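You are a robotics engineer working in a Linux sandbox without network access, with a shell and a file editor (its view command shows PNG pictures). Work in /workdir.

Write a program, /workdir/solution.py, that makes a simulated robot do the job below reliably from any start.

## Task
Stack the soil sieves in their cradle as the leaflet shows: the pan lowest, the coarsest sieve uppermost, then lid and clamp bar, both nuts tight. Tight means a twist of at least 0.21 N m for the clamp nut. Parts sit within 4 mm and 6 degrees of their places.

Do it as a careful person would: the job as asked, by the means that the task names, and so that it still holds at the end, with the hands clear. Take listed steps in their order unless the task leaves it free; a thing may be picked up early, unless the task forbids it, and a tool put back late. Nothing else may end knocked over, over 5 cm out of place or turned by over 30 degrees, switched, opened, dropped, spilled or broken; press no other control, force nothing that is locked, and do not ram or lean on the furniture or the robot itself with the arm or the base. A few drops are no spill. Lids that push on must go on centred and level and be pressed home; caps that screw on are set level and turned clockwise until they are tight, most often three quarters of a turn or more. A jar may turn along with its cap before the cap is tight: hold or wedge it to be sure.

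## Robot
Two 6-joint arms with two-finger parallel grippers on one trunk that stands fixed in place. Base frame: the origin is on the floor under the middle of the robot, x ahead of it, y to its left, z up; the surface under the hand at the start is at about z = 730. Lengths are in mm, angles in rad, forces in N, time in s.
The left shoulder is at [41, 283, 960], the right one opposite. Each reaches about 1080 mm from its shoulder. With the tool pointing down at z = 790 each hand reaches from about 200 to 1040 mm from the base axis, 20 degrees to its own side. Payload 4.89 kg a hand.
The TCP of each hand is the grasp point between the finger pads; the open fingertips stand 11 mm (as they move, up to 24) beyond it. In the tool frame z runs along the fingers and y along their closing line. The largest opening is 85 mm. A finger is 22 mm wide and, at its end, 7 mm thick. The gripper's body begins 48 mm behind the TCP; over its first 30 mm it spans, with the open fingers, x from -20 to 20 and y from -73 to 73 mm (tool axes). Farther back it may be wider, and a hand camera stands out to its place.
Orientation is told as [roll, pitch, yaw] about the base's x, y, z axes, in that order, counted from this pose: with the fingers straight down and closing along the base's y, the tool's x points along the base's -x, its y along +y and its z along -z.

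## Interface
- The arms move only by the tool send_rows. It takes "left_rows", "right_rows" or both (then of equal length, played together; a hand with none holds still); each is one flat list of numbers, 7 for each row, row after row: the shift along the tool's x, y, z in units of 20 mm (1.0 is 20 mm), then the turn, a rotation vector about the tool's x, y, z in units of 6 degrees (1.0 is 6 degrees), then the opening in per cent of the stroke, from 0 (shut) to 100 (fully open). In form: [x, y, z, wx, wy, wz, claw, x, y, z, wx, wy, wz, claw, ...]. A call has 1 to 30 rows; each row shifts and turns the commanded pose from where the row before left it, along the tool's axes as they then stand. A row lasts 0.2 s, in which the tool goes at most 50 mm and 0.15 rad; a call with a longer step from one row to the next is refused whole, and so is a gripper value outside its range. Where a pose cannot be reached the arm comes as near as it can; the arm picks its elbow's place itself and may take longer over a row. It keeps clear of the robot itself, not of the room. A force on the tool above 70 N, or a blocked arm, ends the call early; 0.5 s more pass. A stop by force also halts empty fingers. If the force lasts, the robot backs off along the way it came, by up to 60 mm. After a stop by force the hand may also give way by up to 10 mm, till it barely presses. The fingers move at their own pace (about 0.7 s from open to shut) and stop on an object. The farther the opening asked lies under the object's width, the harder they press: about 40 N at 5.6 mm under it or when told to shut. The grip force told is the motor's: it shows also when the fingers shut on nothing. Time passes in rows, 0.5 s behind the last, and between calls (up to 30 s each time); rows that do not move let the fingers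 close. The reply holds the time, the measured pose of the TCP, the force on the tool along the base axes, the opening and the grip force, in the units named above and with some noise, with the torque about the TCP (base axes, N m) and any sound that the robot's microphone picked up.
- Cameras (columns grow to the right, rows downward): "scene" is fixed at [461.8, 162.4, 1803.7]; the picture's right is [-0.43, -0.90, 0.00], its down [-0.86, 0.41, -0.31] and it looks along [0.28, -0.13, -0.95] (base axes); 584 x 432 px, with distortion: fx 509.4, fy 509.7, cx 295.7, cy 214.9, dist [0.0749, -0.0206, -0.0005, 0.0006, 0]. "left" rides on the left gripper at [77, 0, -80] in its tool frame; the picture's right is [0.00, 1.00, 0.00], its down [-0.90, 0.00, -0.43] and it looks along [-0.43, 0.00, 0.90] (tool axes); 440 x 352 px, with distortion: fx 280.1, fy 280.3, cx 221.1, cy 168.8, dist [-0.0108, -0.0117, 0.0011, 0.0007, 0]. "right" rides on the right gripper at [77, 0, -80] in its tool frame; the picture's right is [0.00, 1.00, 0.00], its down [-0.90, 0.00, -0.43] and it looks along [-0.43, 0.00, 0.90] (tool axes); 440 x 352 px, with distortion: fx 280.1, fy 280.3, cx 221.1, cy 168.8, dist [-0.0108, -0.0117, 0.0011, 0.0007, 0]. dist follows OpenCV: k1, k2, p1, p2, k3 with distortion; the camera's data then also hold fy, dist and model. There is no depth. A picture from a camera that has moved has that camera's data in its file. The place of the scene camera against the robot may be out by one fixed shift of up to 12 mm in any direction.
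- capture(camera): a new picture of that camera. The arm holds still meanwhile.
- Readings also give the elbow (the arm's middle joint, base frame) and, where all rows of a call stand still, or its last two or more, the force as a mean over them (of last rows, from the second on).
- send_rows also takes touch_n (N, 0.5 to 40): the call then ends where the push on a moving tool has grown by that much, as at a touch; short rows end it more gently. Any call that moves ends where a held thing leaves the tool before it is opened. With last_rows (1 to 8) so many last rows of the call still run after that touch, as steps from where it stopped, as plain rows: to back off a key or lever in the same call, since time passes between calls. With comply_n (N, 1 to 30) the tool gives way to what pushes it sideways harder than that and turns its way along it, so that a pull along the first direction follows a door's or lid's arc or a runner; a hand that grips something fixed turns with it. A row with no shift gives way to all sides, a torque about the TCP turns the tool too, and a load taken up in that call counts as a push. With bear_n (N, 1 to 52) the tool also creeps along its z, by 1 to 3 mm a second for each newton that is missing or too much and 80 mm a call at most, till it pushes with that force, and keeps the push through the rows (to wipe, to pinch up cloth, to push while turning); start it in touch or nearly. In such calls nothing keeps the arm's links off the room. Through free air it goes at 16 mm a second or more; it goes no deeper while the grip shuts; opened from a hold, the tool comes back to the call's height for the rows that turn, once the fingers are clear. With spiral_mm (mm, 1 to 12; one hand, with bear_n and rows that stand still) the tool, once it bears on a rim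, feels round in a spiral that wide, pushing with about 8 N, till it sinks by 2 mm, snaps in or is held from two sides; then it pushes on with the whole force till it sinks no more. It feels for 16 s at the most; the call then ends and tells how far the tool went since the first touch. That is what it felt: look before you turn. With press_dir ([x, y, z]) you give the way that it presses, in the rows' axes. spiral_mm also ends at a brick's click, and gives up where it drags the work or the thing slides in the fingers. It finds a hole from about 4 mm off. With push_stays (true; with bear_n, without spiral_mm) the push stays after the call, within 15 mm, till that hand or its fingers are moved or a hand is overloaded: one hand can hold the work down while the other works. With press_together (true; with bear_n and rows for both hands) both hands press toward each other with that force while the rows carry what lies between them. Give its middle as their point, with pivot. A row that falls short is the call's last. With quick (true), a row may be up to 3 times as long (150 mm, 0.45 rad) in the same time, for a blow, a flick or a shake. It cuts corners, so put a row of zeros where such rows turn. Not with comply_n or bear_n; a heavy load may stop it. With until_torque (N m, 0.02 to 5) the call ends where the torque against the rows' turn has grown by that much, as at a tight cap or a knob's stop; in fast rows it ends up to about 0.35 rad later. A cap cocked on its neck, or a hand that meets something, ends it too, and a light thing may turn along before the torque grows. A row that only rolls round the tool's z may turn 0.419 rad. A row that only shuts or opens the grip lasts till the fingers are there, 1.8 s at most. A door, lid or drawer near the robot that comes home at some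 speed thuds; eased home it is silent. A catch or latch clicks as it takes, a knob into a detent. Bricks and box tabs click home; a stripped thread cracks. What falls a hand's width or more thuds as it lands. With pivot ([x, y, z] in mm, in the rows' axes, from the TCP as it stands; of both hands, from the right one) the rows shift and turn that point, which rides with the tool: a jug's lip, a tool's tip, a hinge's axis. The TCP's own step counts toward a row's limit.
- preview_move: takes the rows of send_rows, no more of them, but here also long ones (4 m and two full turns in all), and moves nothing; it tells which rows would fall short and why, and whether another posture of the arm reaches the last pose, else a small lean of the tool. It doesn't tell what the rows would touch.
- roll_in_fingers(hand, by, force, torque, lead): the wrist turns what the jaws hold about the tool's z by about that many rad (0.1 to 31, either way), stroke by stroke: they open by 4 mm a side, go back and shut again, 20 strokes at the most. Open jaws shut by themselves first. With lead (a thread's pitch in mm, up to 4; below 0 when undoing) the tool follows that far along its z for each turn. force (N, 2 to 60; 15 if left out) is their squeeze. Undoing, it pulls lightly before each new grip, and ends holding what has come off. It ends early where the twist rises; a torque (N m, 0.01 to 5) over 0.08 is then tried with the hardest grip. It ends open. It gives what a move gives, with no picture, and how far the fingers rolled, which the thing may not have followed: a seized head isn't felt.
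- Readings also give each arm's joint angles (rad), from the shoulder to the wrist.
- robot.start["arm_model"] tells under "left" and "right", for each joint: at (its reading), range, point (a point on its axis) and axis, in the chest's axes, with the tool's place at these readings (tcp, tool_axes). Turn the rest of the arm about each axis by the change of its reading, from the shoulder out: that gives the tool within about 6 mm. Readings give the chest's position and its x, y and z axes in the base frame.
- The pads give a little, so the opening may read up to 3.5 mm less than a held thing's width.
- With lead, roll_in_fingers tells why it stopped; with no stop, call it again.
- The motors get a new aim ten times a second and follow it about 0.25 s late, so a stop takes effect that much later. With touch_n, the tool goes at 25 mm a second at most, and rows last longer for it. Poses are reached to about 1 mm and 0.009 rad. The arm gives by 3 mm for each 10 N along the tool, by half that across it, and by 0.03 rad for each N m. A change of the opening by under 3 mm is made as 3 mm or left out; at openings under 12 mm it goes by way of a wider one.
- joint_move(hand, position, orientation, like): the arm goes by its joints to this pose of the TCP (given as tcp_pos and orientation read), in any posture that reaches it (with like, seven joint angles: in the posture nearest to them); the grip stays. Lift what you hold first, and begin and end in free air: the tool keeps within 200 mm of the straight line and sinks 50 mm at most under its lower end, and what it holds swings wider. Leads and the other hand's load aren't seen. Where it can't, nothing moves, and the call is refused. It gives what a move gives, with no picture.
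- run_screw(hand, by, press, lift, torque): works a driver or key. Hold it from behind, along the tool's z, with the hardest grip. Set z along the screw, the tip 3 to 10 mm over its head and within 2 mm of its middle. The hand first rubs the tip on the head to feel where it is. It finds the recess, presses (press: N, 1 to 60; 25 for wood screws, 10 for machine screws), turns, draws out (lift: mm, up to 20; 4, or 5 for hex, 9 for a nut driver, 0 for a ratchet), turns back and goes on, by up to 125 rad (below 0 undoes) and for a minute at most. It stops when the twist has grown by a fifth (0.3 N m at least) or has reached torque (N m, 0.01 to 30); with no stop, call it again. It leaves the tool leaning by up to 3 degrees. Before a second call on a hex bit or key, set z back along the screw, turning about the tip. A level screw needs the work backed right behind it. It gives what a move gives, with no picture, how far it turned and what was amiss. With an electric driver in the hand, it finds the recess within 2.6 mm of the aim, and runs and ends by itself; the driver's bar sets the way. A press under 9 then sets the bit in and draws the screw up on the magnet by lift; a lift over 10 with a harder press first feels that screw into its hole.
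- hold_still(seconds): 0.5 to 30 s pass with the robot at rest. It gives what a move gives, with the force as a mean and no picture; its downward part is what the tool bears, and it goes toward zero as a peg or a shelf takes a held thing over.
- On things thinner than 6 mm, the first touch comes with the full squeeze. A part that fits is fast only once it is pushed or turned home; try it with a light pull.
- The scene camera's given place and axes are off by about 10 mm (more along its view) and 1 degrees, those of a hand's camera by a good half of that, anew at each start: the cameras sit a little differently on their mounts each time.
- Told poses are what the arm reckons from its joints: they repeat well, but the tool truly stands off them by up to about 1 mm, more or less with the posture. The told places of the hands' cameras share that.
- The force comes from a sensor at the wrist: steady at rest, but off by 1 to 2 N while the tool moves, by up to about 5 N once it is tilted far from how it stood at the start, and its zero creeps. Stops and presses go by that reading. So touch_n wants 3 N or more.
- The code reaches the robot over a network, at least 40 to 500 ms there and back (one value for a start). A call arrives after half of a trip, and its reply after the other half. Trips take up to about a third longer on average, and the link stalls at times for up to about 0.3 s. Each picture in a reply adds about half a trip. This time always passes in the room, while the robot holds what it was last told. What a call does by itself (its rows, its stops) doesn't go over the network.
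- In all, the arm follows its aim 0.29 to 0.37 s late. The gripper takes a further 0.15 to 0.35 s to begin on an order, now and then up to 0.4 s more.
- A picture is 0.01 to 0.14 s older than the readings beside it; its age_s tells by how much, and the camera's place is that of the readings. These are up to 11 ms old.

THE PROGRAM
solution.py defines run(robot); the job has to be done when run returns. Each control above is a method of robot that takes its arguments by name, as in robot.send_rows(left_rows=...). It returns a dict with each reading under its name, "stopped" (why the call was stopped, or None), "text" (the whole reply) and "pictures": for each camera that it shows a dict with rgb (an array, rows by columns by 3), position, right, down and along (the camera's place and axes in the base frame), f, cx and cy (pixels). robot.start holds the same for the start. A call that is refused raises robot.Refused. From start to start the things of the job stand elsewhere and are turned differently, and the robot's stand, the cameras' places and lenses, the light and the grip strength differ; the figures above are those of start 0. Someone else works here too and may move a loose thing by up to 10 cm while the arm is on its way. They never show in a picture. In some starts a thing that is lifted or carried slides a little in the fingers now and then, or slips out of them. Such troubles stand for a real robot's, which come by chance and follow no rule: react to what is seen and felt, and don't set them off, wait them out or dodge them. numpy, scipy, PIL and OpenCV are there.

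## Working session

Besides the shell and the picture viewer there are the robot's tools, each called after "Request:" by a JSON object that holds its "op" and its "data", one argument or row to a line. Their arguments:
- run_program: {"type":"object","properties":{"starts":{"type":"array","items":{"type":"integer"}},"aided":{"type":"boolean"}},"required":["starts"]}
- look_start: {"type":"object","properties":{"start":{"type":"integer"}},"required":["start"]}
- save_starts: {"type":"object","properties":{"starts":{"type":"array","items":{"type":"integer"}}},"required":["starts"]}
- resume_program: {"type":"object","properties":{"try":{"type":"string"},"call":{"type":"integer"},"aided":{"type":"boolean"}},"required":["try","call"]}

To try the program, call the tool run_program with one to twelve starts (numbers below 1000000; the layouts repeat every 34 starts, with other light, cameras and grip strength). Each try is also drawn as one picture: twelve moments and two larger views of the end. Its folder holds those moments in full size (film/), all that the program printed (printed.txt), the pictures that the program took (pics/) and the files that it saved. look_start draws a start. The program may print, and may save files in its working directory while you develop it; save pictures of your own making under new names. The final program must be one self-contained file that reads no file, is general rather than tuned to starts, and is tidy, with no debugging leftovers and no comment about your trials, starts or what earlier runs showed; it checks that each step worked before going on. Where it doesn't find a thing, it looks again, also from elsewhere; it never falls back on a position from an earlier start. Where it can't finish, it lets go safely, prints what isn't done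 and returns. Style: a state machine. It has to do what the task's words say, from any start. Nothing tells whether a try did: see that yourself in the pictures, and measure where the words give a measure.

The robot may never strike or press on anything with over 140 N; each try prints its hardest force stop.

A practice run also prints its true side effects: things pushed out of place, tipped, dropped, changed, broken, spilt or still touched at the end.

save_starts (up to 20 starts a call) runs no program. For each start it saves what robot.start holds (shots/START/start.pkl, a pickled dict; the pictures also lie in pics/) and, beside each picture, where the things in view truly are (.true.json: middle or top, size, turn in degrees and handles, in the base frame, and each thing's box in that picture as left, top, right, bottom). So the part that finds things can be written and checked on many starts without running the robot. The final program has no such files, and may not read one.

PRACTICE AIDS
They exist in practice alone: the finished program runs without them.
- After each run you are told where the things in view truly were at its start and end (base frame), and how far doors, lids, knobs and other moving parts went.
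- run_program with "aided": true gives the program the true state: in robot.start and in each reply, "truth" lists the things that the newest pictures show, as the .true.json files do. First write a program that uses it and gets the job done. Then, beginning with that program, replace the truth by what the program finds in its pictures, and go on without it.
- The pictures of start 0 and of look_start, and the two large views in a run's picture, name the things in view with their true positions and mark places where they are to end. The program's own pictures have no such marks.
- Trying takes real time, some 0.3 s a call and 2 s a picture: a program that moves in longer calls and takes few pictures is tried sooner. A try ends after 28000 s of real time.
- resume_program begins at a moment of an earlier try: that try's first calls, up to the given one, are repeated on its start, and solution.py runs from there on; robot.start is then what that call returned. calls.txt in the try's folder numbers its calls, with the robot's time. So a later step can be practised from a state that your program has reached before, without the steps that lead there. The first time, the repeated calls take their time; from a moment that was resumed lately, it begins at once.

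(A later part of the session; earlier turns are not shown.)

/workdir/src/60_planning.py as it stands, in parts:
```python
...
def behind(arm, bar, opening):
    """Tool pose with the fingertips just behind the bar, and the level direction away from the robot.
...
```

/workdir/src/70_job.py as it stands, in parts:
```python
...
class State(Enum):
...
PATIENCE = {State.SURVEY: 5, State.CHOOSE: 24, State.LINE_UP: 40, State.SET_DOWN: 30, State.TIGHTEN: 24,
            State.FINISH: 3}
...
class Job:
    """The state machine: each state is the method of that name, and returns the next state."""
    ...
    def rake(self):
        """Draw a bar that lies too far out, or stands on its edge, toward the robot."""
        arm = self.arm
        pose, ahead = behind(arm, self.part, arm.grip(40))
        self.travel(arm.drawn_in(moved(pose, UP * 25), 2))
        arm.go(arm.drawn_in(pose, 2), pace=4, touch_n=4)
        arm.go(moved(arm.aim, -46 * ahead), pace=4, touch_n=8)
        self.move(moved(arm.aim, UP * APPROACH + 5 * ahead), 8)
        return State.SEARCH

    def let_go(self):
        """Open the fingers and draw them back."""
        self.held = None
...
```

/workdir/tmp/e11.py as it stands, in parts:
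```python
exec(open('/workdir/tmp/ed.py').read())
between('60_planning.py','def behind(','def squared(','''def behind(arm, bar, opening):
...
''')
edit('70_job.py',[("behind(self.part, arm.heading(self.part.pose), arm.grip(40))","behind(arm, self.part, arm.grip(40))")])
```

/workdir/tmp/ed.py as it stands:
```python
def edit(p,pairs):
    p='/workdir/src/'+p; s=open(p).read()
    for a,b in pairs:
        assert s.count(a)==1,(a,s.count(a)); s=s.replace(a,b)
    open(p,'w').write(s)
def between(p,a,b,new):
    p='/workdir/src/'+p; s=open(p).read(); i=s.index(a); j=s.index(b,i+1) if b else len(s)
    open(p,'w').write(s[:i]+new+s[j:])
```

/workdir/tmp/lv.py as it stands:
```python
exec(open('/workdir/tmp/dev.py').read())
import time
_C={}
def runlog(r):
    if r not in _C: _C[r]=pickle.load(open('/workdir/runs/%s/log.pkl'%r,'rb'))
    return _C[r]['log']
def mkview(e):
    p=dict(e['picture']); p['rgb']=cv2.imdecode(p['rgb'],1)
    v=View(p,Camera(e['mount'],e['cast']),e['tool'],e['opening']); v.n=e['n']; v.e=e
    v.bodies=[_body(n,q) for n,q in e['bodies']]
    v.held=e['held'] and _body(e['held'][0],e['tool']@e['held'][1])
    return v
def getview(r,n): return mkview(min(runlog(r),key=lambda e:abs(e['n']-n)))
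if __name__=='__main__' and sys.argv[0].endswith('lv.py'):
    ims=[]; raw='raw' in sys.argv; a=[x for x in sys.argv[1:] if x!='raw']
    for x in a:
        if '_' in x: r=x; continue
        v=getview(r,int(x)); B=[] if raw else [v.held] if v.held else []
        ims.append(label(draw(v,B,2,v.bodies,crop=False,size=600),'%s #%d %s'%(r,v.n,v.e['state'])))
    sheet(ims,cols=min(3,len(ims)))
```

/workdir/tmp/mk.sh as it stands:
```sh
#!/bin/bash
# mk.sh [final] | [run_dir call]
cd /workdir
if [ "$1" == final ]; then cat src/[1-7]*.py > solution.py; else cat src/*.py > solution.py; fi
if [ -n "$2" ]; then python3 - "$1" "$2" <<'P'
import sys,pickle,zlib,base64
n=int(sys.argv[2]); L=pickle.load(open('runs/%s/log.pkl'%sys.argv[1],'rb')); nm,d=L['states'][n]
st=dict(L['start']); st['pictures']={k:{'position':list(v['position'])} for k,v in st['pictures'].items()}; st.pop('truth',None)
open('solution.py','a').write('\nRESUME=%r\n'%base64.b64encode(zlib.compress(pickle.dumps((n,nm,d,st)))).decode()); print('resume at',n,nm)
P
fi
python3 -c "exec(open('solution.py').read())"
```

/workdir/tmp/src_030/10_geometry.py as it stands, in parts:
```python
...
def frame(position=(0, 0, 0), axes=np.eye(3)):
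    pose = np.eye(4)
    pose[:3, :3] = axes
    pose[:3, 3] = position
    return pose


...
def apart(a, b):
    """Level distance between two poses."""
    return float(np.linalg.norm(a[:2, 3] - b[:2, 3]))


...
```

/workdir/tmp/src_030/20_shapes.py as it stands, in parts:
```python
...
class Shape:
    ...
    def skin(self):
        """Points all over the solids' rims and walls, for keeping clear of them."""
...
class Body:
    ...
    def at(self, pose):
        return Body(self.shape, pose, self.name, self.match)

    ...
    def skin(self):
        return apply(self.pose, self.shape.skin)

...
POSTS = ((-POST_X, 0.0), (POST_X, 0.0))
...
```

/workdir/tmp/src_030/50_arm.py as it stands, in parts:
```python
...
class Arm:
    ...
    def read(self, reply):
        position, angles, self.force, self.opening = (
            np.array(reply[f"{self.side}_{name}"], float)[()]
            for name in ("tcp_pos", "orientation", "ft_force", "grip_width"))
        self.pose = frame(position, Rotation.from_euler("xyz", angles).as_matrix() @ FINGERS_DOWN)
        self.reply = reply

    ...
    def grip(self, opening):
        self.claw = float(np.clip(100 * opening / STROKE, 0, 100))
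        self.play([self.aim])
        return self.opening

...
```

```bash
cd /workdir && cat > src/95_exp.py <<'E'

PATIENCE[State.RAKE]=3
Job.carry=lambda j:State.FINISH
E
tmp/mk.sh 030_start1041 446 && cat src/20_shapes.py | sed -n 1,140p
```

```text
resume at 446 inspect


# ------------------------------------------------------------------ shapes

# What a surface looks like, and which of two neighbouring surfaces is the lighter one.
PIT, DARK, DIM, SHADE, PALE, PAINT, MESH, SCREEN, NOTHING = range(9)
LIGHTER = np.sign(np.subtract.outer(*[np.minimum(np.arange(9), SHADE)] * 2))
LIGHTER[PALE, SHADE], LIGHTER[SHADE, PALE] = 1, -1


@dataclass
class Prism:
    """An upright solid: round (radius) or oblong (half), with round holes (x, y, r)."""
    stuff: int
    low: float
    high: float
    radius: float = 0.0
    half: tuple = ()
    at: tuple = (0.0, 0.0)
    holes: tuple = ()

    def entry(self, eye, rays):
        """How far each ray goes till it enters the solid."""
        def slab(k, a, b):
            step = np.where(np.abs(rays[:, k]) < 1e-9, 1e-9, rays[:, k])
            first, second = (a - eye[k]) / step, (b - eye[k]) / step
            return np.minimum(first, second), np.maximum(first, second)

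        def disc(x, y, radius):
            offset = eye[:2] - (x, y)
            a = np.maximum(rays[:, 0] ** 2 + rays[:, 1] ** 2, 1e-12)
            b = rays[:, :2] @ offset
            square = b * b - a * (offset @ offset - radius ** 2)
            root = np.sqrt(np.maximum(square, 0))
            return np.where(square > 0, (-b - root) / a, np.inf), (-b + root) / a

        spans = [slab(2, self.low, self.high)]
        if self.half:
            spans += [slab(k, self.at[k] - self.half[k], self.at[k] + self.half[k]) for k in (0, 1)]
        else:
            spans.append(disc(*self.at, self.radius))
        near = np.maximum(np.max([s[0] for s in spans], axis=0), 0)
        far = np.min([s[1] for s in spans], axis=0)
        for hole in self.holes:
            enter, leave = disc(*hole)
            near = np.where((near > enter) & (near < leave), leave, near)
        return np.where(near < far, near, np.inf)

    def distance(self, points):
        """Distance of points from the solid, holes not counted; below zero inside."""
        level = points[:, :2] - self.at
        if self.half:
            outside = np.abs(level) - self.half
        else:
            outside = np.linalg.norm(level, axis=1, keepdims=True) - self.radius
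        height = np.maximum(self.low - points[:, 2], points[:, 2] - self.high)
        outside = np.column_stack([outside, height])
        return np.linalg.norm(np.maximum(outside, 0), axis=1) + np.minimum(outside.max(axis=1), 0)


class Shape:
    """Solids, and sample points on the edges that a picture may show of them."""

    def __init__(self, solids, circles=(), lines=(), walls=(), face=0.0, size=0.0):
        self.solids, self.height = solids, max(solid.high for solid in solids)
        self.face, self.size, self.round = face, size, not lines
        self.walls = walls
        points, tangents = [], []
        for x, y, radius, z in circles:
            angles = np.linspace(0, 2 * np.pi, int(20 + 1.6 * radius), endpoint=False)
            points.append((x, y, z) + radius * compass(angles))
            tangents.append(compass(angles + np.pi / 2))
        for a, b in lines:
            a, b = np.array(a, float), np.array(b, float)
            count = int(3 + np.linalg.norm(b - a) / 5)
            points.append(a + np.linspace(0.06, 0.94, count)[:, None] * (b - a))
            tangents.append(np.tile(unit(b - a), (count, 1)))
        self.points = np.vstack(points or [np.empty((0, 3))])
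        self.tangents = np.vstack(tangents or [np.empty((0, 3))])
        self.on_top = np.abs(self.points[:, 2] - face) < 3.1

    @cached_property
    def skin(self):
        """Points all over the solids' rims and walls, for keeping clear of them."""
        points = []
        for solid in self.solids:
            if solid.half:
                x, y = (np.linspace(-h, h, int(2 + h / 4)) for h in solid.half)
                rim = np.array([(a, b, 0) for a in x for b in y if a in (x[0], x[-1]) or b in (y[0], y[-1])])
            else:
                rim = solid.radius * compass(np.linspace(0, 2 * np.pi, int(4 + 0.8 * solid.radius), endpoint=False))
            heights = np.linspace(solid.high, solid.low, int(1.7 + (solid.high - solid.low) / 12))
            points += [rim + (*solid.at, z) for z in heights]
        return np.vstack(points)

    def edges(self, eye):
        """Edge points and their tangents, with the round walls' outlines as seen from the eye."""
        points, tangents = [self.points], [self.tangents]
        for x, y, radius, low, high in self.walls:
            offset = eye[:2] - (x, y)
            spread = np.arccos(min(radius / max(np.linalg.norm(offset), 1e-9), 1))
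            heights = np.linspace(low, high, int(2 + (high - low) / 6))
            for side in (-spread, spread):
                foot = (x, y, 0) + radius * compass(np.arctan2(offset[1], offset[0]) + side)
                points.append(foot + heights[:, None] * UP)
                tangents.append(np.tile(UP, (len(heights), 1)))
        return np.vstack(points), np.vstack(tangents)


@dataclass(eq=False)
class Body:
    """A shape at a pose; match is the share of its edges that the last pictures bore out."""
    shape: Shape
    pose: np.ndarray
    name: str = ""
    match: float = 0.0

    def at(self, pose):
        return Body(self.shape, pose, self.name, self.match)

    @property
    def skin(self):
        return apply(self.pose, self.shape.skin)

    @property
    def face(self):
        """The middle of its top face."""
        return apply(self.pose, UP * self.shape.face)

    @property
    def middle(self):
        return apply(self.pose, UP * self.shape.height / 2)

    def turned_over(self):
        """The same thing in the same place, described with its other side as its top."""
        pose = self.pose @ frame(UP * self.shape.height, turn((np.pi, 0, 0)))
        return Body(TWINS[self.shape], pose, self.name, self.match)

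    def distance(self, points):
        local = apply(inverse(self.pose), points)
```

Request:
{"op": "resume_program", "data": {
  "try": "030_start1041",
  "call": 446
}}

```text
start 1041: the program ran to its end; ended at 1093 s after 194 calls; force stops 0; side effects: none; picture: runs/031_start1041/film.png
truly, at the start (base frame, mm): sieve cradle middle [835.0, -36.0, 827.0], turned -55.0 degrees; sieve pan middle [875.0, 328.0, 749.0], turned 151.0 degrees; yellow soil sieve middle [731.0, -270.0, 752.0], turned 164.0 degrees; blue soil sieve middle [889.0, 150.0, 752.0], turned -88.0 degrees; red soil sieve middle [858.0, -443.0, 752.0], turned -171.0 degrees; green soil sieve middle [697.0, 275.0, 752.0], turned -46.0 degrees; orange soil sieve middle [887.0, -228.0, 751.0], turned 96.0 degrees; purple soil sieve middle [725.0, 134.0, 752.0], turned -32.0 degrees; sieve lid middle [723.0, -389.0, 752.0], turned 1.0 degrees; clamp bar middle [1007.0, 301.0, 747.0], turned -114.0 degrees; clamp nut middle [960.0, -389.0, 746.0], turned -75.0 degrees; clamp nut middle [957.0, -482.0, 741.0], turned 171.0 degrees; sieve board middle [850.0, 250.0, 737.0], turned -90.0 degrees; clamp board middle [855.0, -355.0, 734.0], turned -88.0 degrees
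truly, at the end (base frame, mm): sieve cradle middle [816.0, -11.0, 827.0], turned -57.0 degrees; sieve pan middle [815.0, -11.0, 753.0], turned 134.0 degrees; yellow soil sieve middle [815.0, -11.0, 772.0], turned 162.0 degrees; blue soil sieve middle [815.0, -10.0, 794.0], turned -85.0 degrees; red soil sieve middle [815.0, -10.0, 816.0], turned -163.0 degrees; green soil sieve middle [815.0, -10.0, 838.0], turned -63.0 degrees; orange soil sieve middle [815.0, -11.0, 860.0], turned 73.0 degrees; purple soil sieve middle [816.0, -10.0, 882.0], turned -39.0 degrees; sieve lid middle [816.0, -10.0, 904.0], turned -1.0 degrees; clamp bar middle [1020.0, 332.0, 736.0], turned -85.0 degrees; clamp nut middle [960.0, -389.0, 746.0], turned -75.0 degrees; clamp nut middle [957.0, -482.0, 741.0], turned 171.0 degrees; clamp board middle [855.0, -355.0, 734.0], turned -88.0 degrees
#638 giving up: no progress in RAKE
#640 not done: bar, nut, nut, tightening
```

```bash
cd /workdir && cat runs/031_start1041/log.txt | cut -c1-200 | head -70; sed -n 140,242p src/20_shapes.py
```

```text
      seen bar: [1095.8  316.6  729.8] t0.5 y81 m0.73 (2 views)
#447 t746 c2 l inspect -> GRASP 
      grip none
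#453 t746 c0 l grasp -> RAKE 
#453 t763 c0 l rake -> SEARCH 
      look_for bar: [1050.9  324.2  729.9] t0.4 y80 m0.80
#459 t777 c15 l search -> CHOOSE nut(959,-388)0.94 nut(957,-484)0.89 bar(1050,324)0.80
#470 t777 c0 l choose -> INSPECT ======== bar
      seen bar: [1051.4  324.1  729.5] t0.7 y80 m0.73 (2 views)
#470 t799 c2 l inspect -> GRASP 
      grip none
#476 t799 c0 l grasp -> RAKE 
#476 t815 c0 l rake -> SEARCH 
      look_for bar: [1005.9  330.2  729.8] t0.6 y91 m0.87
#483 t827 c17 l search -> CHOOSE nut(959,-388)0.94 nut(957,-484)0.89 bar(1005,330)0.87
#494 t827 c0 l choose -> INSPECT ======== bar
      seen bar: [1005.7  330.3  729.8] t0.6 y91 m0.82 (2 views)
#494 t853 c2 l inspect -> GRASP 
      grip [1003.3  330.3  756.8] t6.6 y91 rel tilt 6 twist 88 slack 6 gap 245
      seen bar: [1005.8  330.5  729.7] t0.7 y91 m0.82 (3 views)
      ! #509 [1002.2  329.8  762.4] F[0.4 0.3 2.2] w52.3: stopped in row 7 (left hand): touch
      feel_in False off [-1.3 -0.9  9.8] w0.0 F[-1.5 -0.3  5.2]
#500 t876 c3 l grasp -> INSPECT 
      seen bar: NO [518, 521]
#513 t887 c1 l inspect -> SEARCH 
      look_for bar: [1018.7  330.2  729.7] t0.5 y91 m0.81
#521 t898 c16 l search -> CHOOSE nut(959,-388)0.94 nut(957,-484)0.89 bar(1018,330)0.81
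#530 t898 c0 l choose -> INSPECT ======== bar
      seen bar: [1018.8  330.3  729.7] t0.4 y91 m0.84 (2 views)
#530 t923 c2 l inspect -> GRASP 
      grip [1015.3  330.3  757.7] t9.4 y-89 rel tilt 9 twist -92 slack 5 gap 244
      seen bar: [1018.6  330.5  729.9] t0.3 y91 m0.82 (3 views)
      ! #544 [1014.2  330.3  763.4] F[0.  0.4 1.8] w52.3: stopped in row 6 (left hand): touch
      feel_in False off [-0.7 -0.6  8. ] w0.0 F[-0.5  0.2  3.7]
#537 t941 c2 l grasp -> INSPECT 
      seen bar: [1018.7  331.3  729.9] t1.3 y92 m0.81 (2 views)
#548 t952 c2 l inspect -> GRASP 
      grip [1014.7  331.2  758. ] t10.3 y92 rel tilt 9 twist 89 slack 9 gap 242
      seen bar: [1018.4  331.4  730. ] t0.7 y92 m0.80 (3 views)
      ! #564 [1013.2  330.9  764.2] F[0.6 0.3 2.6] w52.3: stopped in row 6 (left hand): touch
      feel_in False off [-1.5 -0.4  7.7] w0.0 F[0.3 0.2 3.2]
#557 t970 c2 l grasp -> INSPECT 
      seen bar: [1020.1  332.3  729.9] t0.5 y95 m0.81 (2 views)
#568 t982 c2 l inspect -> GRASP 
      grip [1016.5  332.1  757.8] t9.5 y-85 rel tilt 9 twist -88 slack 4 gap 244
      seen bar: [1019.9  332.5  729.9] t0.3 y95 m0.81 (3 views)
      ! #584 [1015.6  332.5  763.4] F[0.8 0.  2.2] w52.3: stopped in row 7 (left hand): touch
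      feel_in False off [-1.1 -0.3  8. ] w0.0 F[-0.3  0.4  3.6]
#577 t1000 c2 l grasp -> INSPECT 
      seen bar: NO [593, 597]
#588 t1011 c1 l inspect -> SEARCH 
      look_for bar: [1036.2  333.7  729.7] t0.4 y95 m0.86
#597 t1023 c11 l search -> CHOOSE nut(959,-388)0.94 nut(957,-484)0.89 bar(1036,333)0.86
#607 t1023 c0 l choose -> INSPECT ======== bar
      seen bar: [1036.1  333.7  729.8] t0.4 y95 m0.77 (2 views)
#607 t1042 c1 l inspect -> GRASP 
      grip none
#613 t1042 c0 l grasp -> RAKE 
      ! #619 [1044.7  334.4  761.2] F[-0.2  1.1  2.5] w40.2: stopped in row 7 (left hand): touch
#613 t1055 c0 l rake -> SEARCH 
      look_for bar: [1020.2  332.2  729.7] t0.4 y95 m0.86
#620 t1068 c11 l search -> CHOOSE nut(959,-388)0.94 nut(957,-484)0.89 bar(1020,332)0.86
#631 t1068 c0 l choose -> INSPECT ======== bar
      seen bar: [1020.2  332.4  730.1] t0.5 y95 m0.75 (2 views)
#631 t1088 c1 l inspect -> GRASP 
      grip none
#638 t1088 c0 l grasp -> RAKE 
giving up: no progress in RAKE
#638 t1093 c0 l finish -> END 
not done: bar, nut, nut, tightening
        local = apply(inverse(self.pose), points)
        return np.min([solid.distance(local) for solid in self.shape.solids], axis=0)


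def distance_from(bodies, points):
    return np.min([body.distance(points) for body in bodies], axis=0)


def first_hit(bodies, eye, rays):
    """Distance and stuff of what each ray meets first."""
    depth = np.full(len(rays), np.inf)
    stuff = np.full(len(rays), NOTHING)
    for body in bodies:
        local_eye, local_rays = apply(inverse(body.pose), eye), rays @ body.pose[:3, :3]
        for solid in body.shape.solids:
            entry = solid.entry(local_eye, local_rays)
            stuff[entry < depth] = solid.stuff
            depth = np.minimum(depth, entry)
    return depth, stuff


def oblong(half_x, half_y, z):
    corners = [(sx * half_x, sy * half_y, z) for sx, sy in ((1, 1), (-1, 1), (-1, -1), (1, -1))]
    return list(zip(corners, corners[1:] + corners[:1]))


@lru_cache(maxsize=None)
def fingers_shape(opening):
    """The fingers and their links in the tool frame, a little oversize."""
    tip, inner, outer = finger_reach(opening), 0.39 * opening, opening / 2 + 35
    solids = []
    for side in (-1, 1):
        solids += [Prism(SCREEN, tip - 40, tip + 1, half=(12.5, 5.5), at=(0, side * (opening / 2 + 4))),
                   Prism(SCREEN, tip - 40, tip - 8, half=(11, 5), at=(0, side * (opening / 2 + 11))),
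                   Prism(SCREEN, tip - 80, tip - 32, half=(21, (outer - inner) / 2),
                         at=(0, side * (outer + inner) / 2))]
    return Shape(solids)


def finger_reach(opening):
    """How far the fingertips stand beyond the TCP; they swing on links of 57 mm."""
    return float(np.sqrt(57.2 ** 2 - (opening / 2 - 5) ** 2) - 32.2)


PALM = Shape([Prism(SCREEN, -80, -48, half=(21, 74)), Prism(SCREEN, -200, -58, 45),
              Prism(SCREEN, -112, -60, half=(33, 22), at=(70, 0)),
              Prism(SCREEN, -125, -74, half=(17, 20), at=(-47, 0))])

POST_X, POST_RADIUS, POST_TOP, PLATE_TOP = 66.0, 4.0, 195.0, 12.0
POSTS = ((-POST_X, 0.0), (POST_X, 0.0))
SKIRT = 6.0
BAR_HOLES = ((-POST_X, 0, 5.0), (0, 0, 10.6), (POST_X, 0, 5.0))

CRADLE = Shape(
    [Prism(PALE, 2, PLATE_TOP, half=(85, 55)), Prism(DARK, PLATE_TOP, 17.7, 45.9, holes=((0, 0, 41),))]
    + [Prism(PALE, PLATE_TOP, POST_TOP, POST_RADIUS, at=at) for at in POSTS],
    circles=[(0, 0, 45.9, 17.7), (0, 0, 45.9, PLATE_TOP), (0, 0, 40.4, 17.7), (0, 0, 41.7, PLATE_TOP)]
    + [(*at, 2.9, POST_TOP) for at in POSTS],
    lines=oblong(84.1, 53.8, PLATE_TOP),
    walls=[(*at, 3.85, 20, 190) for at in POSTS], face=15, size=100)
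PAN = Shape(
    [Prism(SHADE, 0, 21.9, 40, holes=((0, 0, 37),)), Prism(PALE, 21.9, 22, 40, holes=((0, 0, 37),)),
     Prism(PALE, 0, 3.5, 38)],
    circles=[(0, 0, 40, 21.9), (0, 0, 40, 0), (0, 0, 37.1, 21.1), (0, 0, 37.1, 3.5)],
    walls=[(0, 0, 40, 2, 20)], face=22, size=40)
SIEVE = Shape(
    [Prism(PAINT, SKIRT, 28, 39.8, holes=((0, 0, 37),)), Prism(PAINT, 2, 7, 36.5, holes=((0, 0, 33.7),)),
     Prism(PAINT, SKIRT, 7, 38, holes=((0, 0, 33.7),)), Prism(MESH, 2, 2.4, 34), Prism(PAINT, 0, 2, 34.7)],
    circles=[(0, 0, 39.8, 27.9), (0, 0, 39.8, SKIRT), (0, 0, 37, 27), (0, 0, 33.7, 2.4), (0, 0, 34.7, 0)],
    walls=[(0, 0, 39.9, 8, 26)], face=28, size=40)
LID = Shape(
    [Prism(PALE, SKIRT, 11, 39.7), Prism(PALE, 0, SKIRT, 35), Prism(PALE, 11, 27, 9), Prism(PALE, 27, 29, 7)],
    circles=[(0, 0, 39.7, 10.9), (0, 0, 39.7, SKIRT), (0, 0, 9, 11), (0, 0, 9, 27), (0, 0, 7, 29)],
    walls=[(0, 0, 9, 13, 26)], face=11, size=40)
BAR = Shape(
    [Prism(PALE, 0, 12, half=(82, 17), holes=BAR_HOLES)],
    circles=[(*hole, 12) for hole in BAR_HOLES],
    lines=oblong(82.1, 17.1, 12) + oblong(82, 17, 0), face=12, size=82)
NUT = Shape(
    [Prism(DARK, 5.8, 15.9, 15), Prism(DIM, 15.9, 16, 15), Prism(PIT, 16, 16.1, 4.6), Prism(DARK, 0, 5.8, 9)],
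    circles=[(0, 0, 14.7, 15.9), (0, 0, 15.1, 5.8), (0, 0, 4.6, 15.4), (0, 0, 9, 0)],
    walls=[(0, 0, 15.1, 8, 14), (0, 0, 9, 1, 5)], face=16, size=15)

# The round parts as they look when they have fallen on their heads.
UPTURNED = {
    PAN: Shape([Prism(SHADE, 0, 21.9, 40), Prism(PALE, 21.9, 22, 40)],
               circles=[(0, 0, 40, 21.9), (0, 0, 40, 0)], walls=[(0, 0, 40, 2, 20)], face=22, size=40),
    SIEVE: Shape([Prism(PAINT, 0, 22, 39.8), Prism(PAINT, 22, 28, 35.7, holes=((0, 0, 33.5),)),
                  Prism(MESH, 22, 25.8, 34.5)],
                 circles=[(0, 0, 39.8, 22), (0, 0, 39.8, 0), (0, 0, 35.7, 27.6), (0, 0, 33.5, 28), (0, 0, 33.5, 25.8)],
                 walls=[(0, 0, 39.9, 2, 20)], face=25, size=40),
    LID: Shape([Prism(PALE, 18, 23, 39.7), Prism(PALE, 23, 29, 35), Prism(PALE, 0, 18, 9)],
               circles=[(0, 0, 39.7, 18), (0, 0, 39.7, 23), (0, 0, 35, 29)], face=26, size=40),
    NUT: Shape([Prism(DARK, 0, 10.1, 15), Prism(DIM, 10.1, 10.2, 15), Prism(DARK, 10.2, 15.9, 9),
                Prism(DIM, 15.9, 16, 9), Prism(PIT, 16, 16.1, 4.6)],
               circles=[(0, 0, 15, 10.1), (0, 0, 14.7, 0), (0, 0, 9, 15.9), (0, 0, 9, 10.3), (0, 0, 4.6, 15.6)],
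               walls=[(0, 0, 15.1, 2, 8), (0, 0, 9, 11, 15)], face=13, size=15)}
UPRIGHT = {upturned: shape for shape, upturned in UPTURNED.items()}
TWINS = {**UPTURNED, **UPRIGHT}


def shape_of(name):
    return {"cradle": CRADLE, "pan": PAN, "lid": LID, "bar": BAR, "nut": NUT}.get(name, SIEVE)
```

View /workdir/runs/031_start1041/film.png

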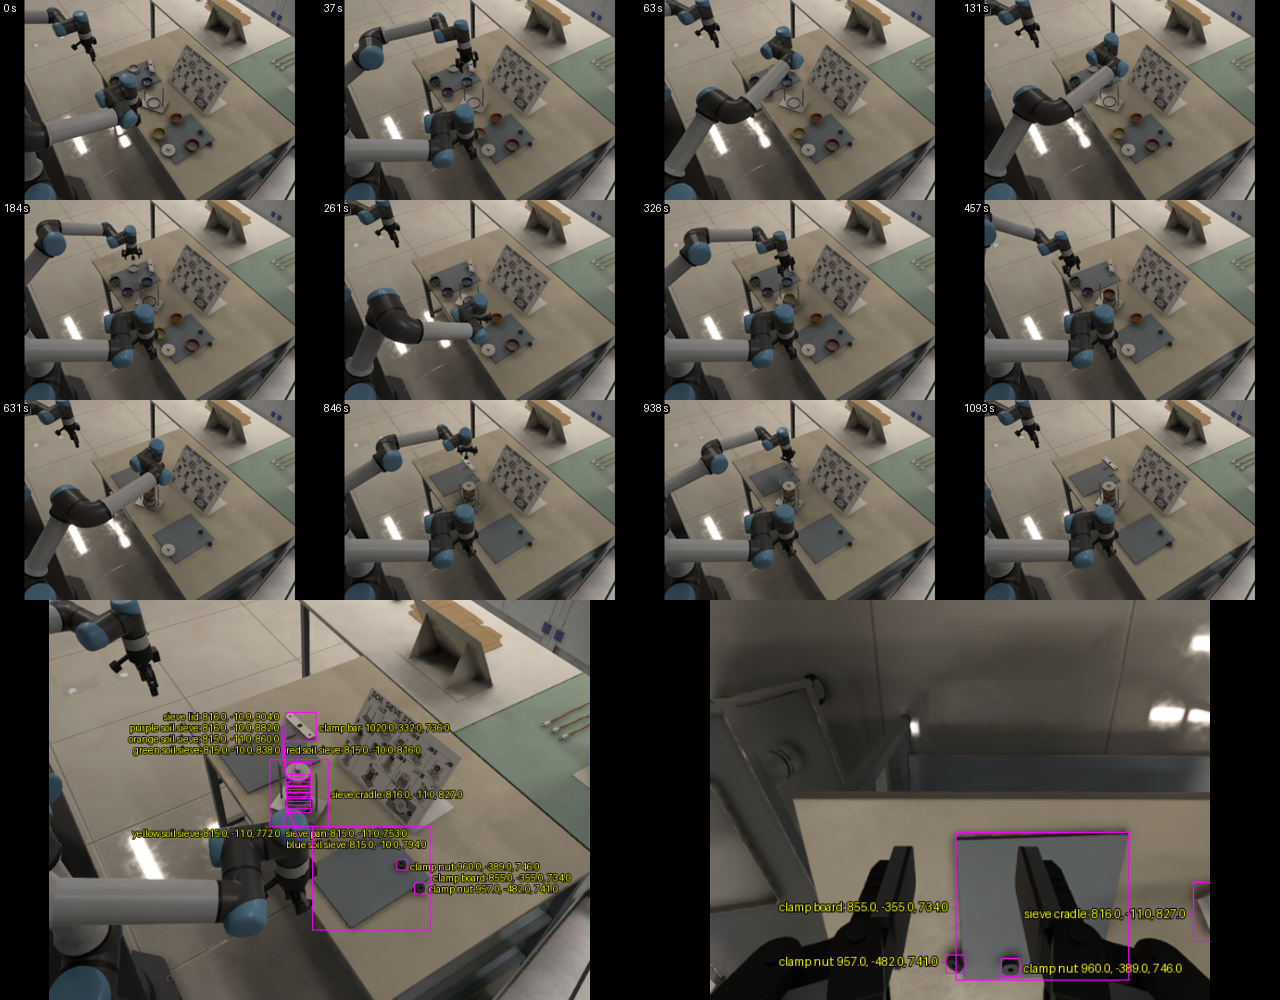

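```bash
cd /workdir && python3 tmp/lv.py raw 031_start1041 476 500 506 537 613 638
```

```text
(no output)
```

View /workdir/tmp/a.png

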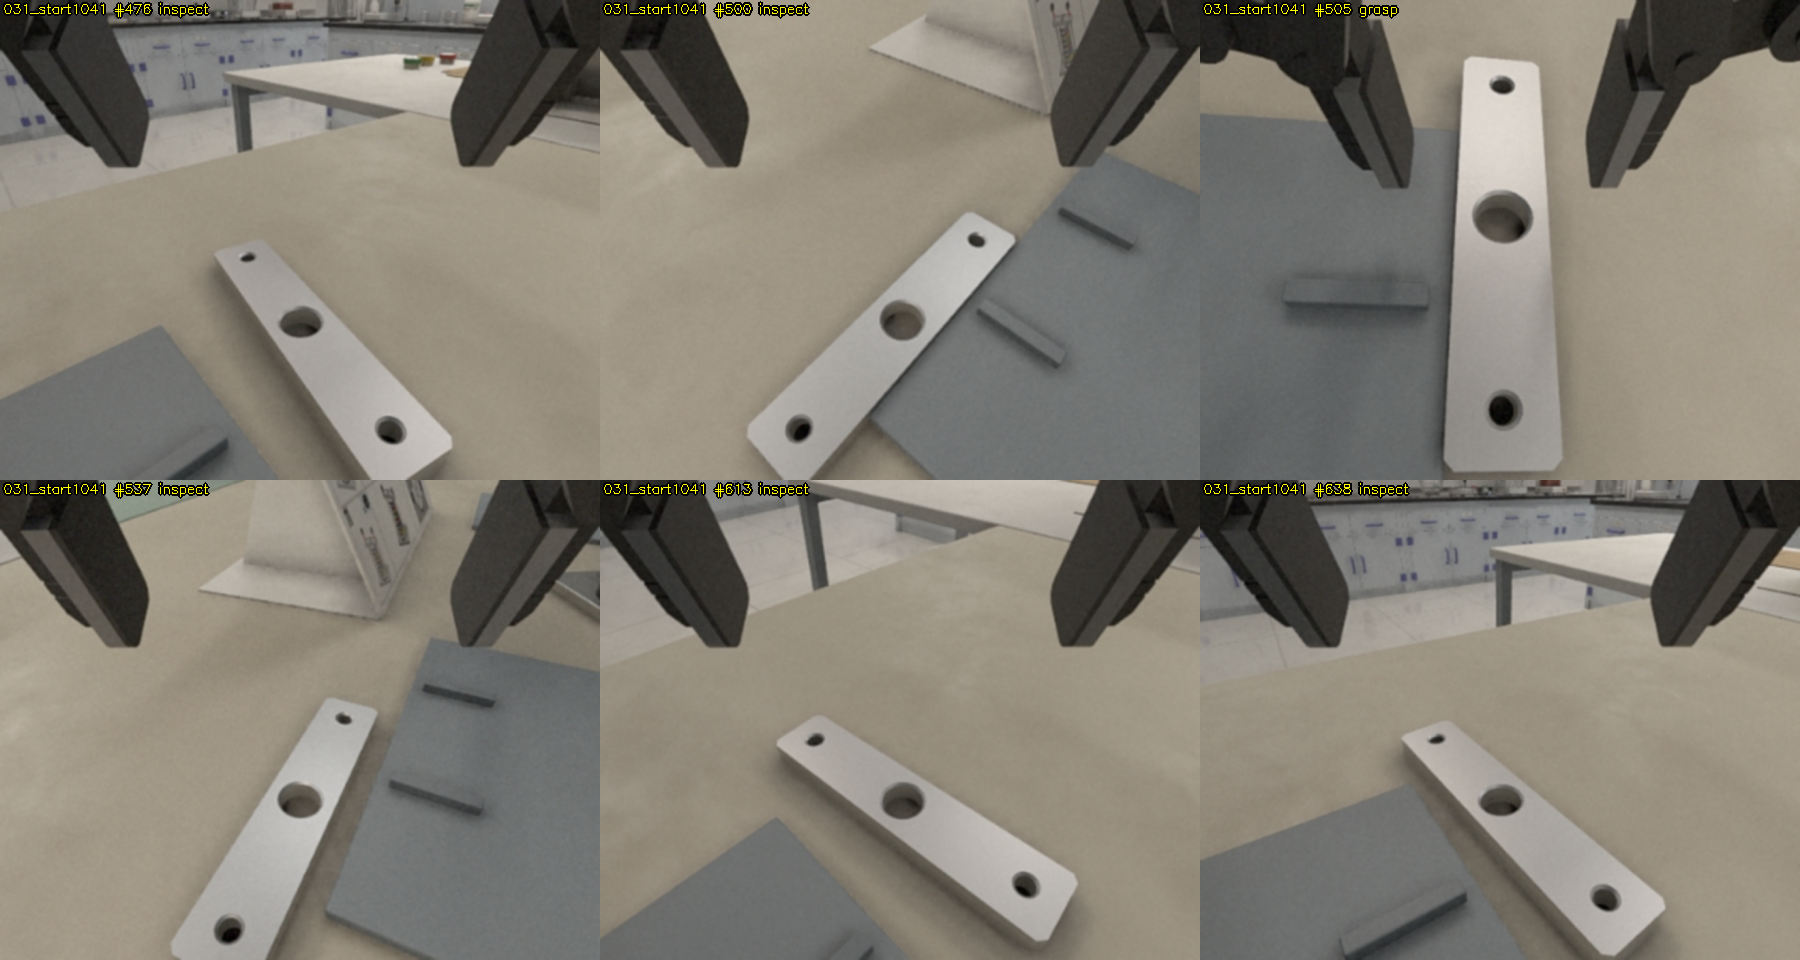

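```bash
cd /workdir && cat > tmp/e12.py <<'E'
exec(open('/workdir/tmp/ed.py').read())
edit('70_job.py',[('''        """Draw a bar that lies too far out, or stands on its edge, toward the robot."""
        arm = self.arm
        pose, ahead = behind(arm, self.part, arm.grip(40))
''','''        """Draw a bar that lies too far out, or stands on its edge, toward the robot.

        Flat on the table it would only come up against a board, so there it is turned by its nearer end.
        """
        arm, bar, opening = self.arm, self.part, 40
        if bar.skin[:, 2].max() < self.table + 15:
            ends = [bar.at(bar.pose @ frame((*post, 0))) for post in POSTS]
            bar, opening = min(ends, key=lambda end: apart(end.pose, frame(arm.base))), 0
        arm.grip(opening)
        pose, ahead = behind(arm, bar, opening)
''')])
E
python3 tmp/e12.py && sed -i 's/RAKE\]=3/RAKE]=5/' src/95_exp.py && sed -i '/Job.carry/d' src/95_exp.py && cat >> src/95_exp.py <<'E'
_ch=Job.choose
Job.choose=lambda j:State.FINISH if len(j.stack)>=9 else _ch(j)
E
tmp/mk.sh 030_start1041 446
```

```text
resume at 446 inspect
```

Request:
{"op": "resume_program", "data": {
  "try": "030_start1041",
  "call": 446
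}}

```text
start 1041: the program ran to its end; ended at 1003 s after 144 calls; force stops 0; side effects: none; picture: runs/032_start1041/film.png
truly, at the start (base frame, mm): sieve cradle middle [835.0, -36.0, 827.0], turned -55.0 degrees; sieve pan middle [875.0, 328.0, 749.0], turned 151.0 degrees; yellow soil sieve middle [731.0, -270.0, 752.0], turned 164.0 degrees; blue soil sieve middle [889.0, 150.0, 752.0], turned -88.0 degrees; red soil sieve middle [858.0, -443.0, 752.0], turned -171.0 degrees; green soil sieve middle [697.0, 275.0, 752.0], turned -46.0 degrees; orange soil sieve middle [887.0, -228.0, 751.0], turned 96.0 degrees; purple soil sieve middle [725.0, 134.0, 752.0], turned -32.0 degrees; sieve lid middle [723.0, -389.0, 752.0], turned 1.0 degrees; clamp bar middle [1007.0, 301.0, 747.0], turned -114.0 degrees; clamp nut middle [960.0, -389.0, 746.0], turned -75.0 degrees; clamp nut middle [957.0, -482.0, 741.0], turned 171.0 degrees; sieve board middle [850.0, 250.0, 737.0], turned -90.0 degrees; clamp board middle [855.0, -355.0, 734.0], turned -88.0 degrees
truly, at the end (base frame, mm): sieve cradle middle [816.0, -11.0, 827.0], turned -57.0 degrees; sieve pan middle [815.0, -11.0, 753.0], turned 134.0 degrees; yellow soil sieve middle [815.0, -11.0, 772.0], turned 162.0 degrees; blue soil sieve middle [815.0, -10.0, 794.0], turned -85.0 degrees; red soil sieve middle [815.0, -10.0, 816.0], turned -163.0 degrees; green soil sieve middle [815.0, -10.0, 837.0], turned -63.0 degrees; orange soil sieve middle [815.0, -11.0, 859.0], turned 73.0 degrees; purple soil sieve middle [816.0, -10.0, 881.0], turned -39.0 degrees; sieve lid middle [816.0, -10.0, 904.0], turned -1.0 degrees; clamp bar middle [815.0, -11.0, 906.0], turned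 -57.0 degrees; clamp nut middle [960.0, -389.0, 746.0], turned -75.0 degrees; clamp nut middle [957.0, -482.0, 741.0], turned 171.0 degrees; clamp board middle [855.0, -355.0, 734.0], turned -88.0 degrees
#535 CARRY: stopped in row 20 (left hand): the held thing left the tool
#590 not done: nut, nut, tightening
```

```bash
cd /workdir && cat runs/032_start1041/log.txt | cut -c1-180 | head -70
```

```text
      seen bar: [1095.6  316.7  729.9] t0.3 y81 m0.75 (2 views)
#447 t746 c2 l inspect -> GRASP 
      grip none
#453 t746 c0 l grasp -> RAKE 
#453 t763 c0 l rake -> SEARCH 
      look_for bar: [1076.   322.4  730.1] t0.2 y64 m0.83
#459 t777 c9 l search -> CHOOSE nut(959,-388)0.94 nut(957,-484)0.89 bar(1075,322)0.83
#470 t777 c0 l choose -> INSPECT ======== bar
      seen bar: [1076.3  322.4  729.5] t0.4 y64 m0.77 (2 views)
#470 t795 c1 l inspect -> GRASP 
      grip none
#476 t795 c0 l grasp -> RAKE 
      ! #481 [1032.7  269.7  760.8] F[0.  1.5 3. ] w0.0: stopped in row 12 (left hand): touch
#476 t809 c0 l rake -> SEARCH 
      look_for bar: [1061.9  333.5  730. ] t0.2 y47 m0.87
#482 t821 c5 l search -> CHOOSE nut(959,-388)0.94 nut(957,-484)0.89 bar(1061,333)0.87
#493 t821 c0 l choose -> INSPECT ======== bar
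      seen bar: [1062.1  333.7  730.1] t0.2 y46 m0.79 (2 views)
#493 t834 c1 l inspect -> GRASP 
      grip none
#500 t834 c0 l grasp -> RAKE 
      ! #505 [1027.1  276.6  763.7] F[-0.4  1.1  2.6] w0.0: stopped in row 5 (left hand): touch
#500 t846 c0 l rake -> SEARCH 
      look_for bar: [1060.3  341.1  729.9] t0.2 y42 m0.85
#506 t860 c10 l search -> CHOOSE nut(959,-388)0.94 nut(957,-484)0.89 bar(1060,341)0.85
#518 t860 c0 l choose -> INSPECT ======== bar
      seen bar: [1060.5  341.   729.8] t0.1 y42 m0.80 (2 views)
#518 t877 c2 l inspect -> GRASP 
      grip [1050.3  331.8  756.4] t34.9 y-138 rel tilt 35 twist -135 slack 9 gap 155
      seen bar: [1060.6  341.3  729.9] t0.2 y42 m0.80 (3 views)
      feel_in True off [ 0.2  0.  -0.1] w33.9 F[0.6 0.6 2. ]
#524 t894 c3 l grasp -> CARRY held [  4.   -0.1 -29.1] t35.4 y-180 m0.71 w33.9
      climb at [921.5  95.2 813.4]
      ! #535 [978.3 204.  813.4] F[0.  0.9 1.9] w0.0: stopped in row 20 (left hand): the held thing left the tool
CARRY: stopped in row 20 (left hand): the held thing left the tool; the commanded pose is now the measured one
#535 t904 c0 l recover -> SEARCH 
      look_for bar: [1026.1  215.   730.1] t0.1 y157 m0.84
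#537 t917 c15 l search -> CHOOSE nut(959,-388)0.94 nut(957,-484)0.89 bar(1026,214)0.84
#547 t917 c0 l choose -> INSPECT ======== bar
      seen bar: [1026.3  214.8  730.3] t0.1 y157 m0.70 (2 views)
#547 t939 c2 l inspect -> GRASP 
      grip [1019.6  217.6  757.3] t20.0 y-23 rel tilt 20 twist -21 slack 22 gap 164
      seen bar: [1026.2  214.8  730.2] t0.1 y157 m0.74 (3 views)
      feel_in True off [0.2 0.  0.1] w33.9 F[-1.   1.   1.9]
#553 t954 c2 l grasp -> CARRY held [ -2.6   0.1 -27.9] t20.1 y-180 m0.78 w33.9
      climb at [921.5  95.2 813.5]
#562 t965 c0 l carry -> LINE_UP goal [811.4  -4.9 928.1] t20.1 y-57 twist -40 slack 114
      base lid shift [-0.3 -0.  -0. ] m0.90
#568 t965 c1 l line_up -> SET_DOWN held [ -2.5  -0.1 -27.8] t20.1 y-180 m0.71 w33.9
      ! #573 [811.3  -5.  927.7] F[-0.6  0.8  2.3] w33.9: stopped in row 16 (left hand): touch
      height -0.3 off [-0.3 -0.2] F[-0.6  0.8  2.3]
#569 t975 c0 l set_down -> CHECK 
      seen bar: [814.9 -10.3 900.1] t0.1 y123 m0.90 (3 views)
#575 t995 c3 r check -> CHOOSE cradle [814.8 -10.  730. ] t0.0 y123 m0.90
#587 t1003 c0 r finish -> END 
not done: nut, nut, tightening
```

```bash
cd /workdir && rm src/95_exp.py && tmp/mk.sh && cp -r src tmp/src_033 && tail -3 solution.py && awk 'length>120' src/[1-7]*.py | wc -l
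```

```text
        Job.survey,keep=(lambda s:(setattr(Job,'survey',keep),first)[1]),Job.survey
    try: j.run()
    finally: _pk.dump(dict(log=_LOG,states=_ST,start=px.start),open('log.pkl','wb'))
0
```

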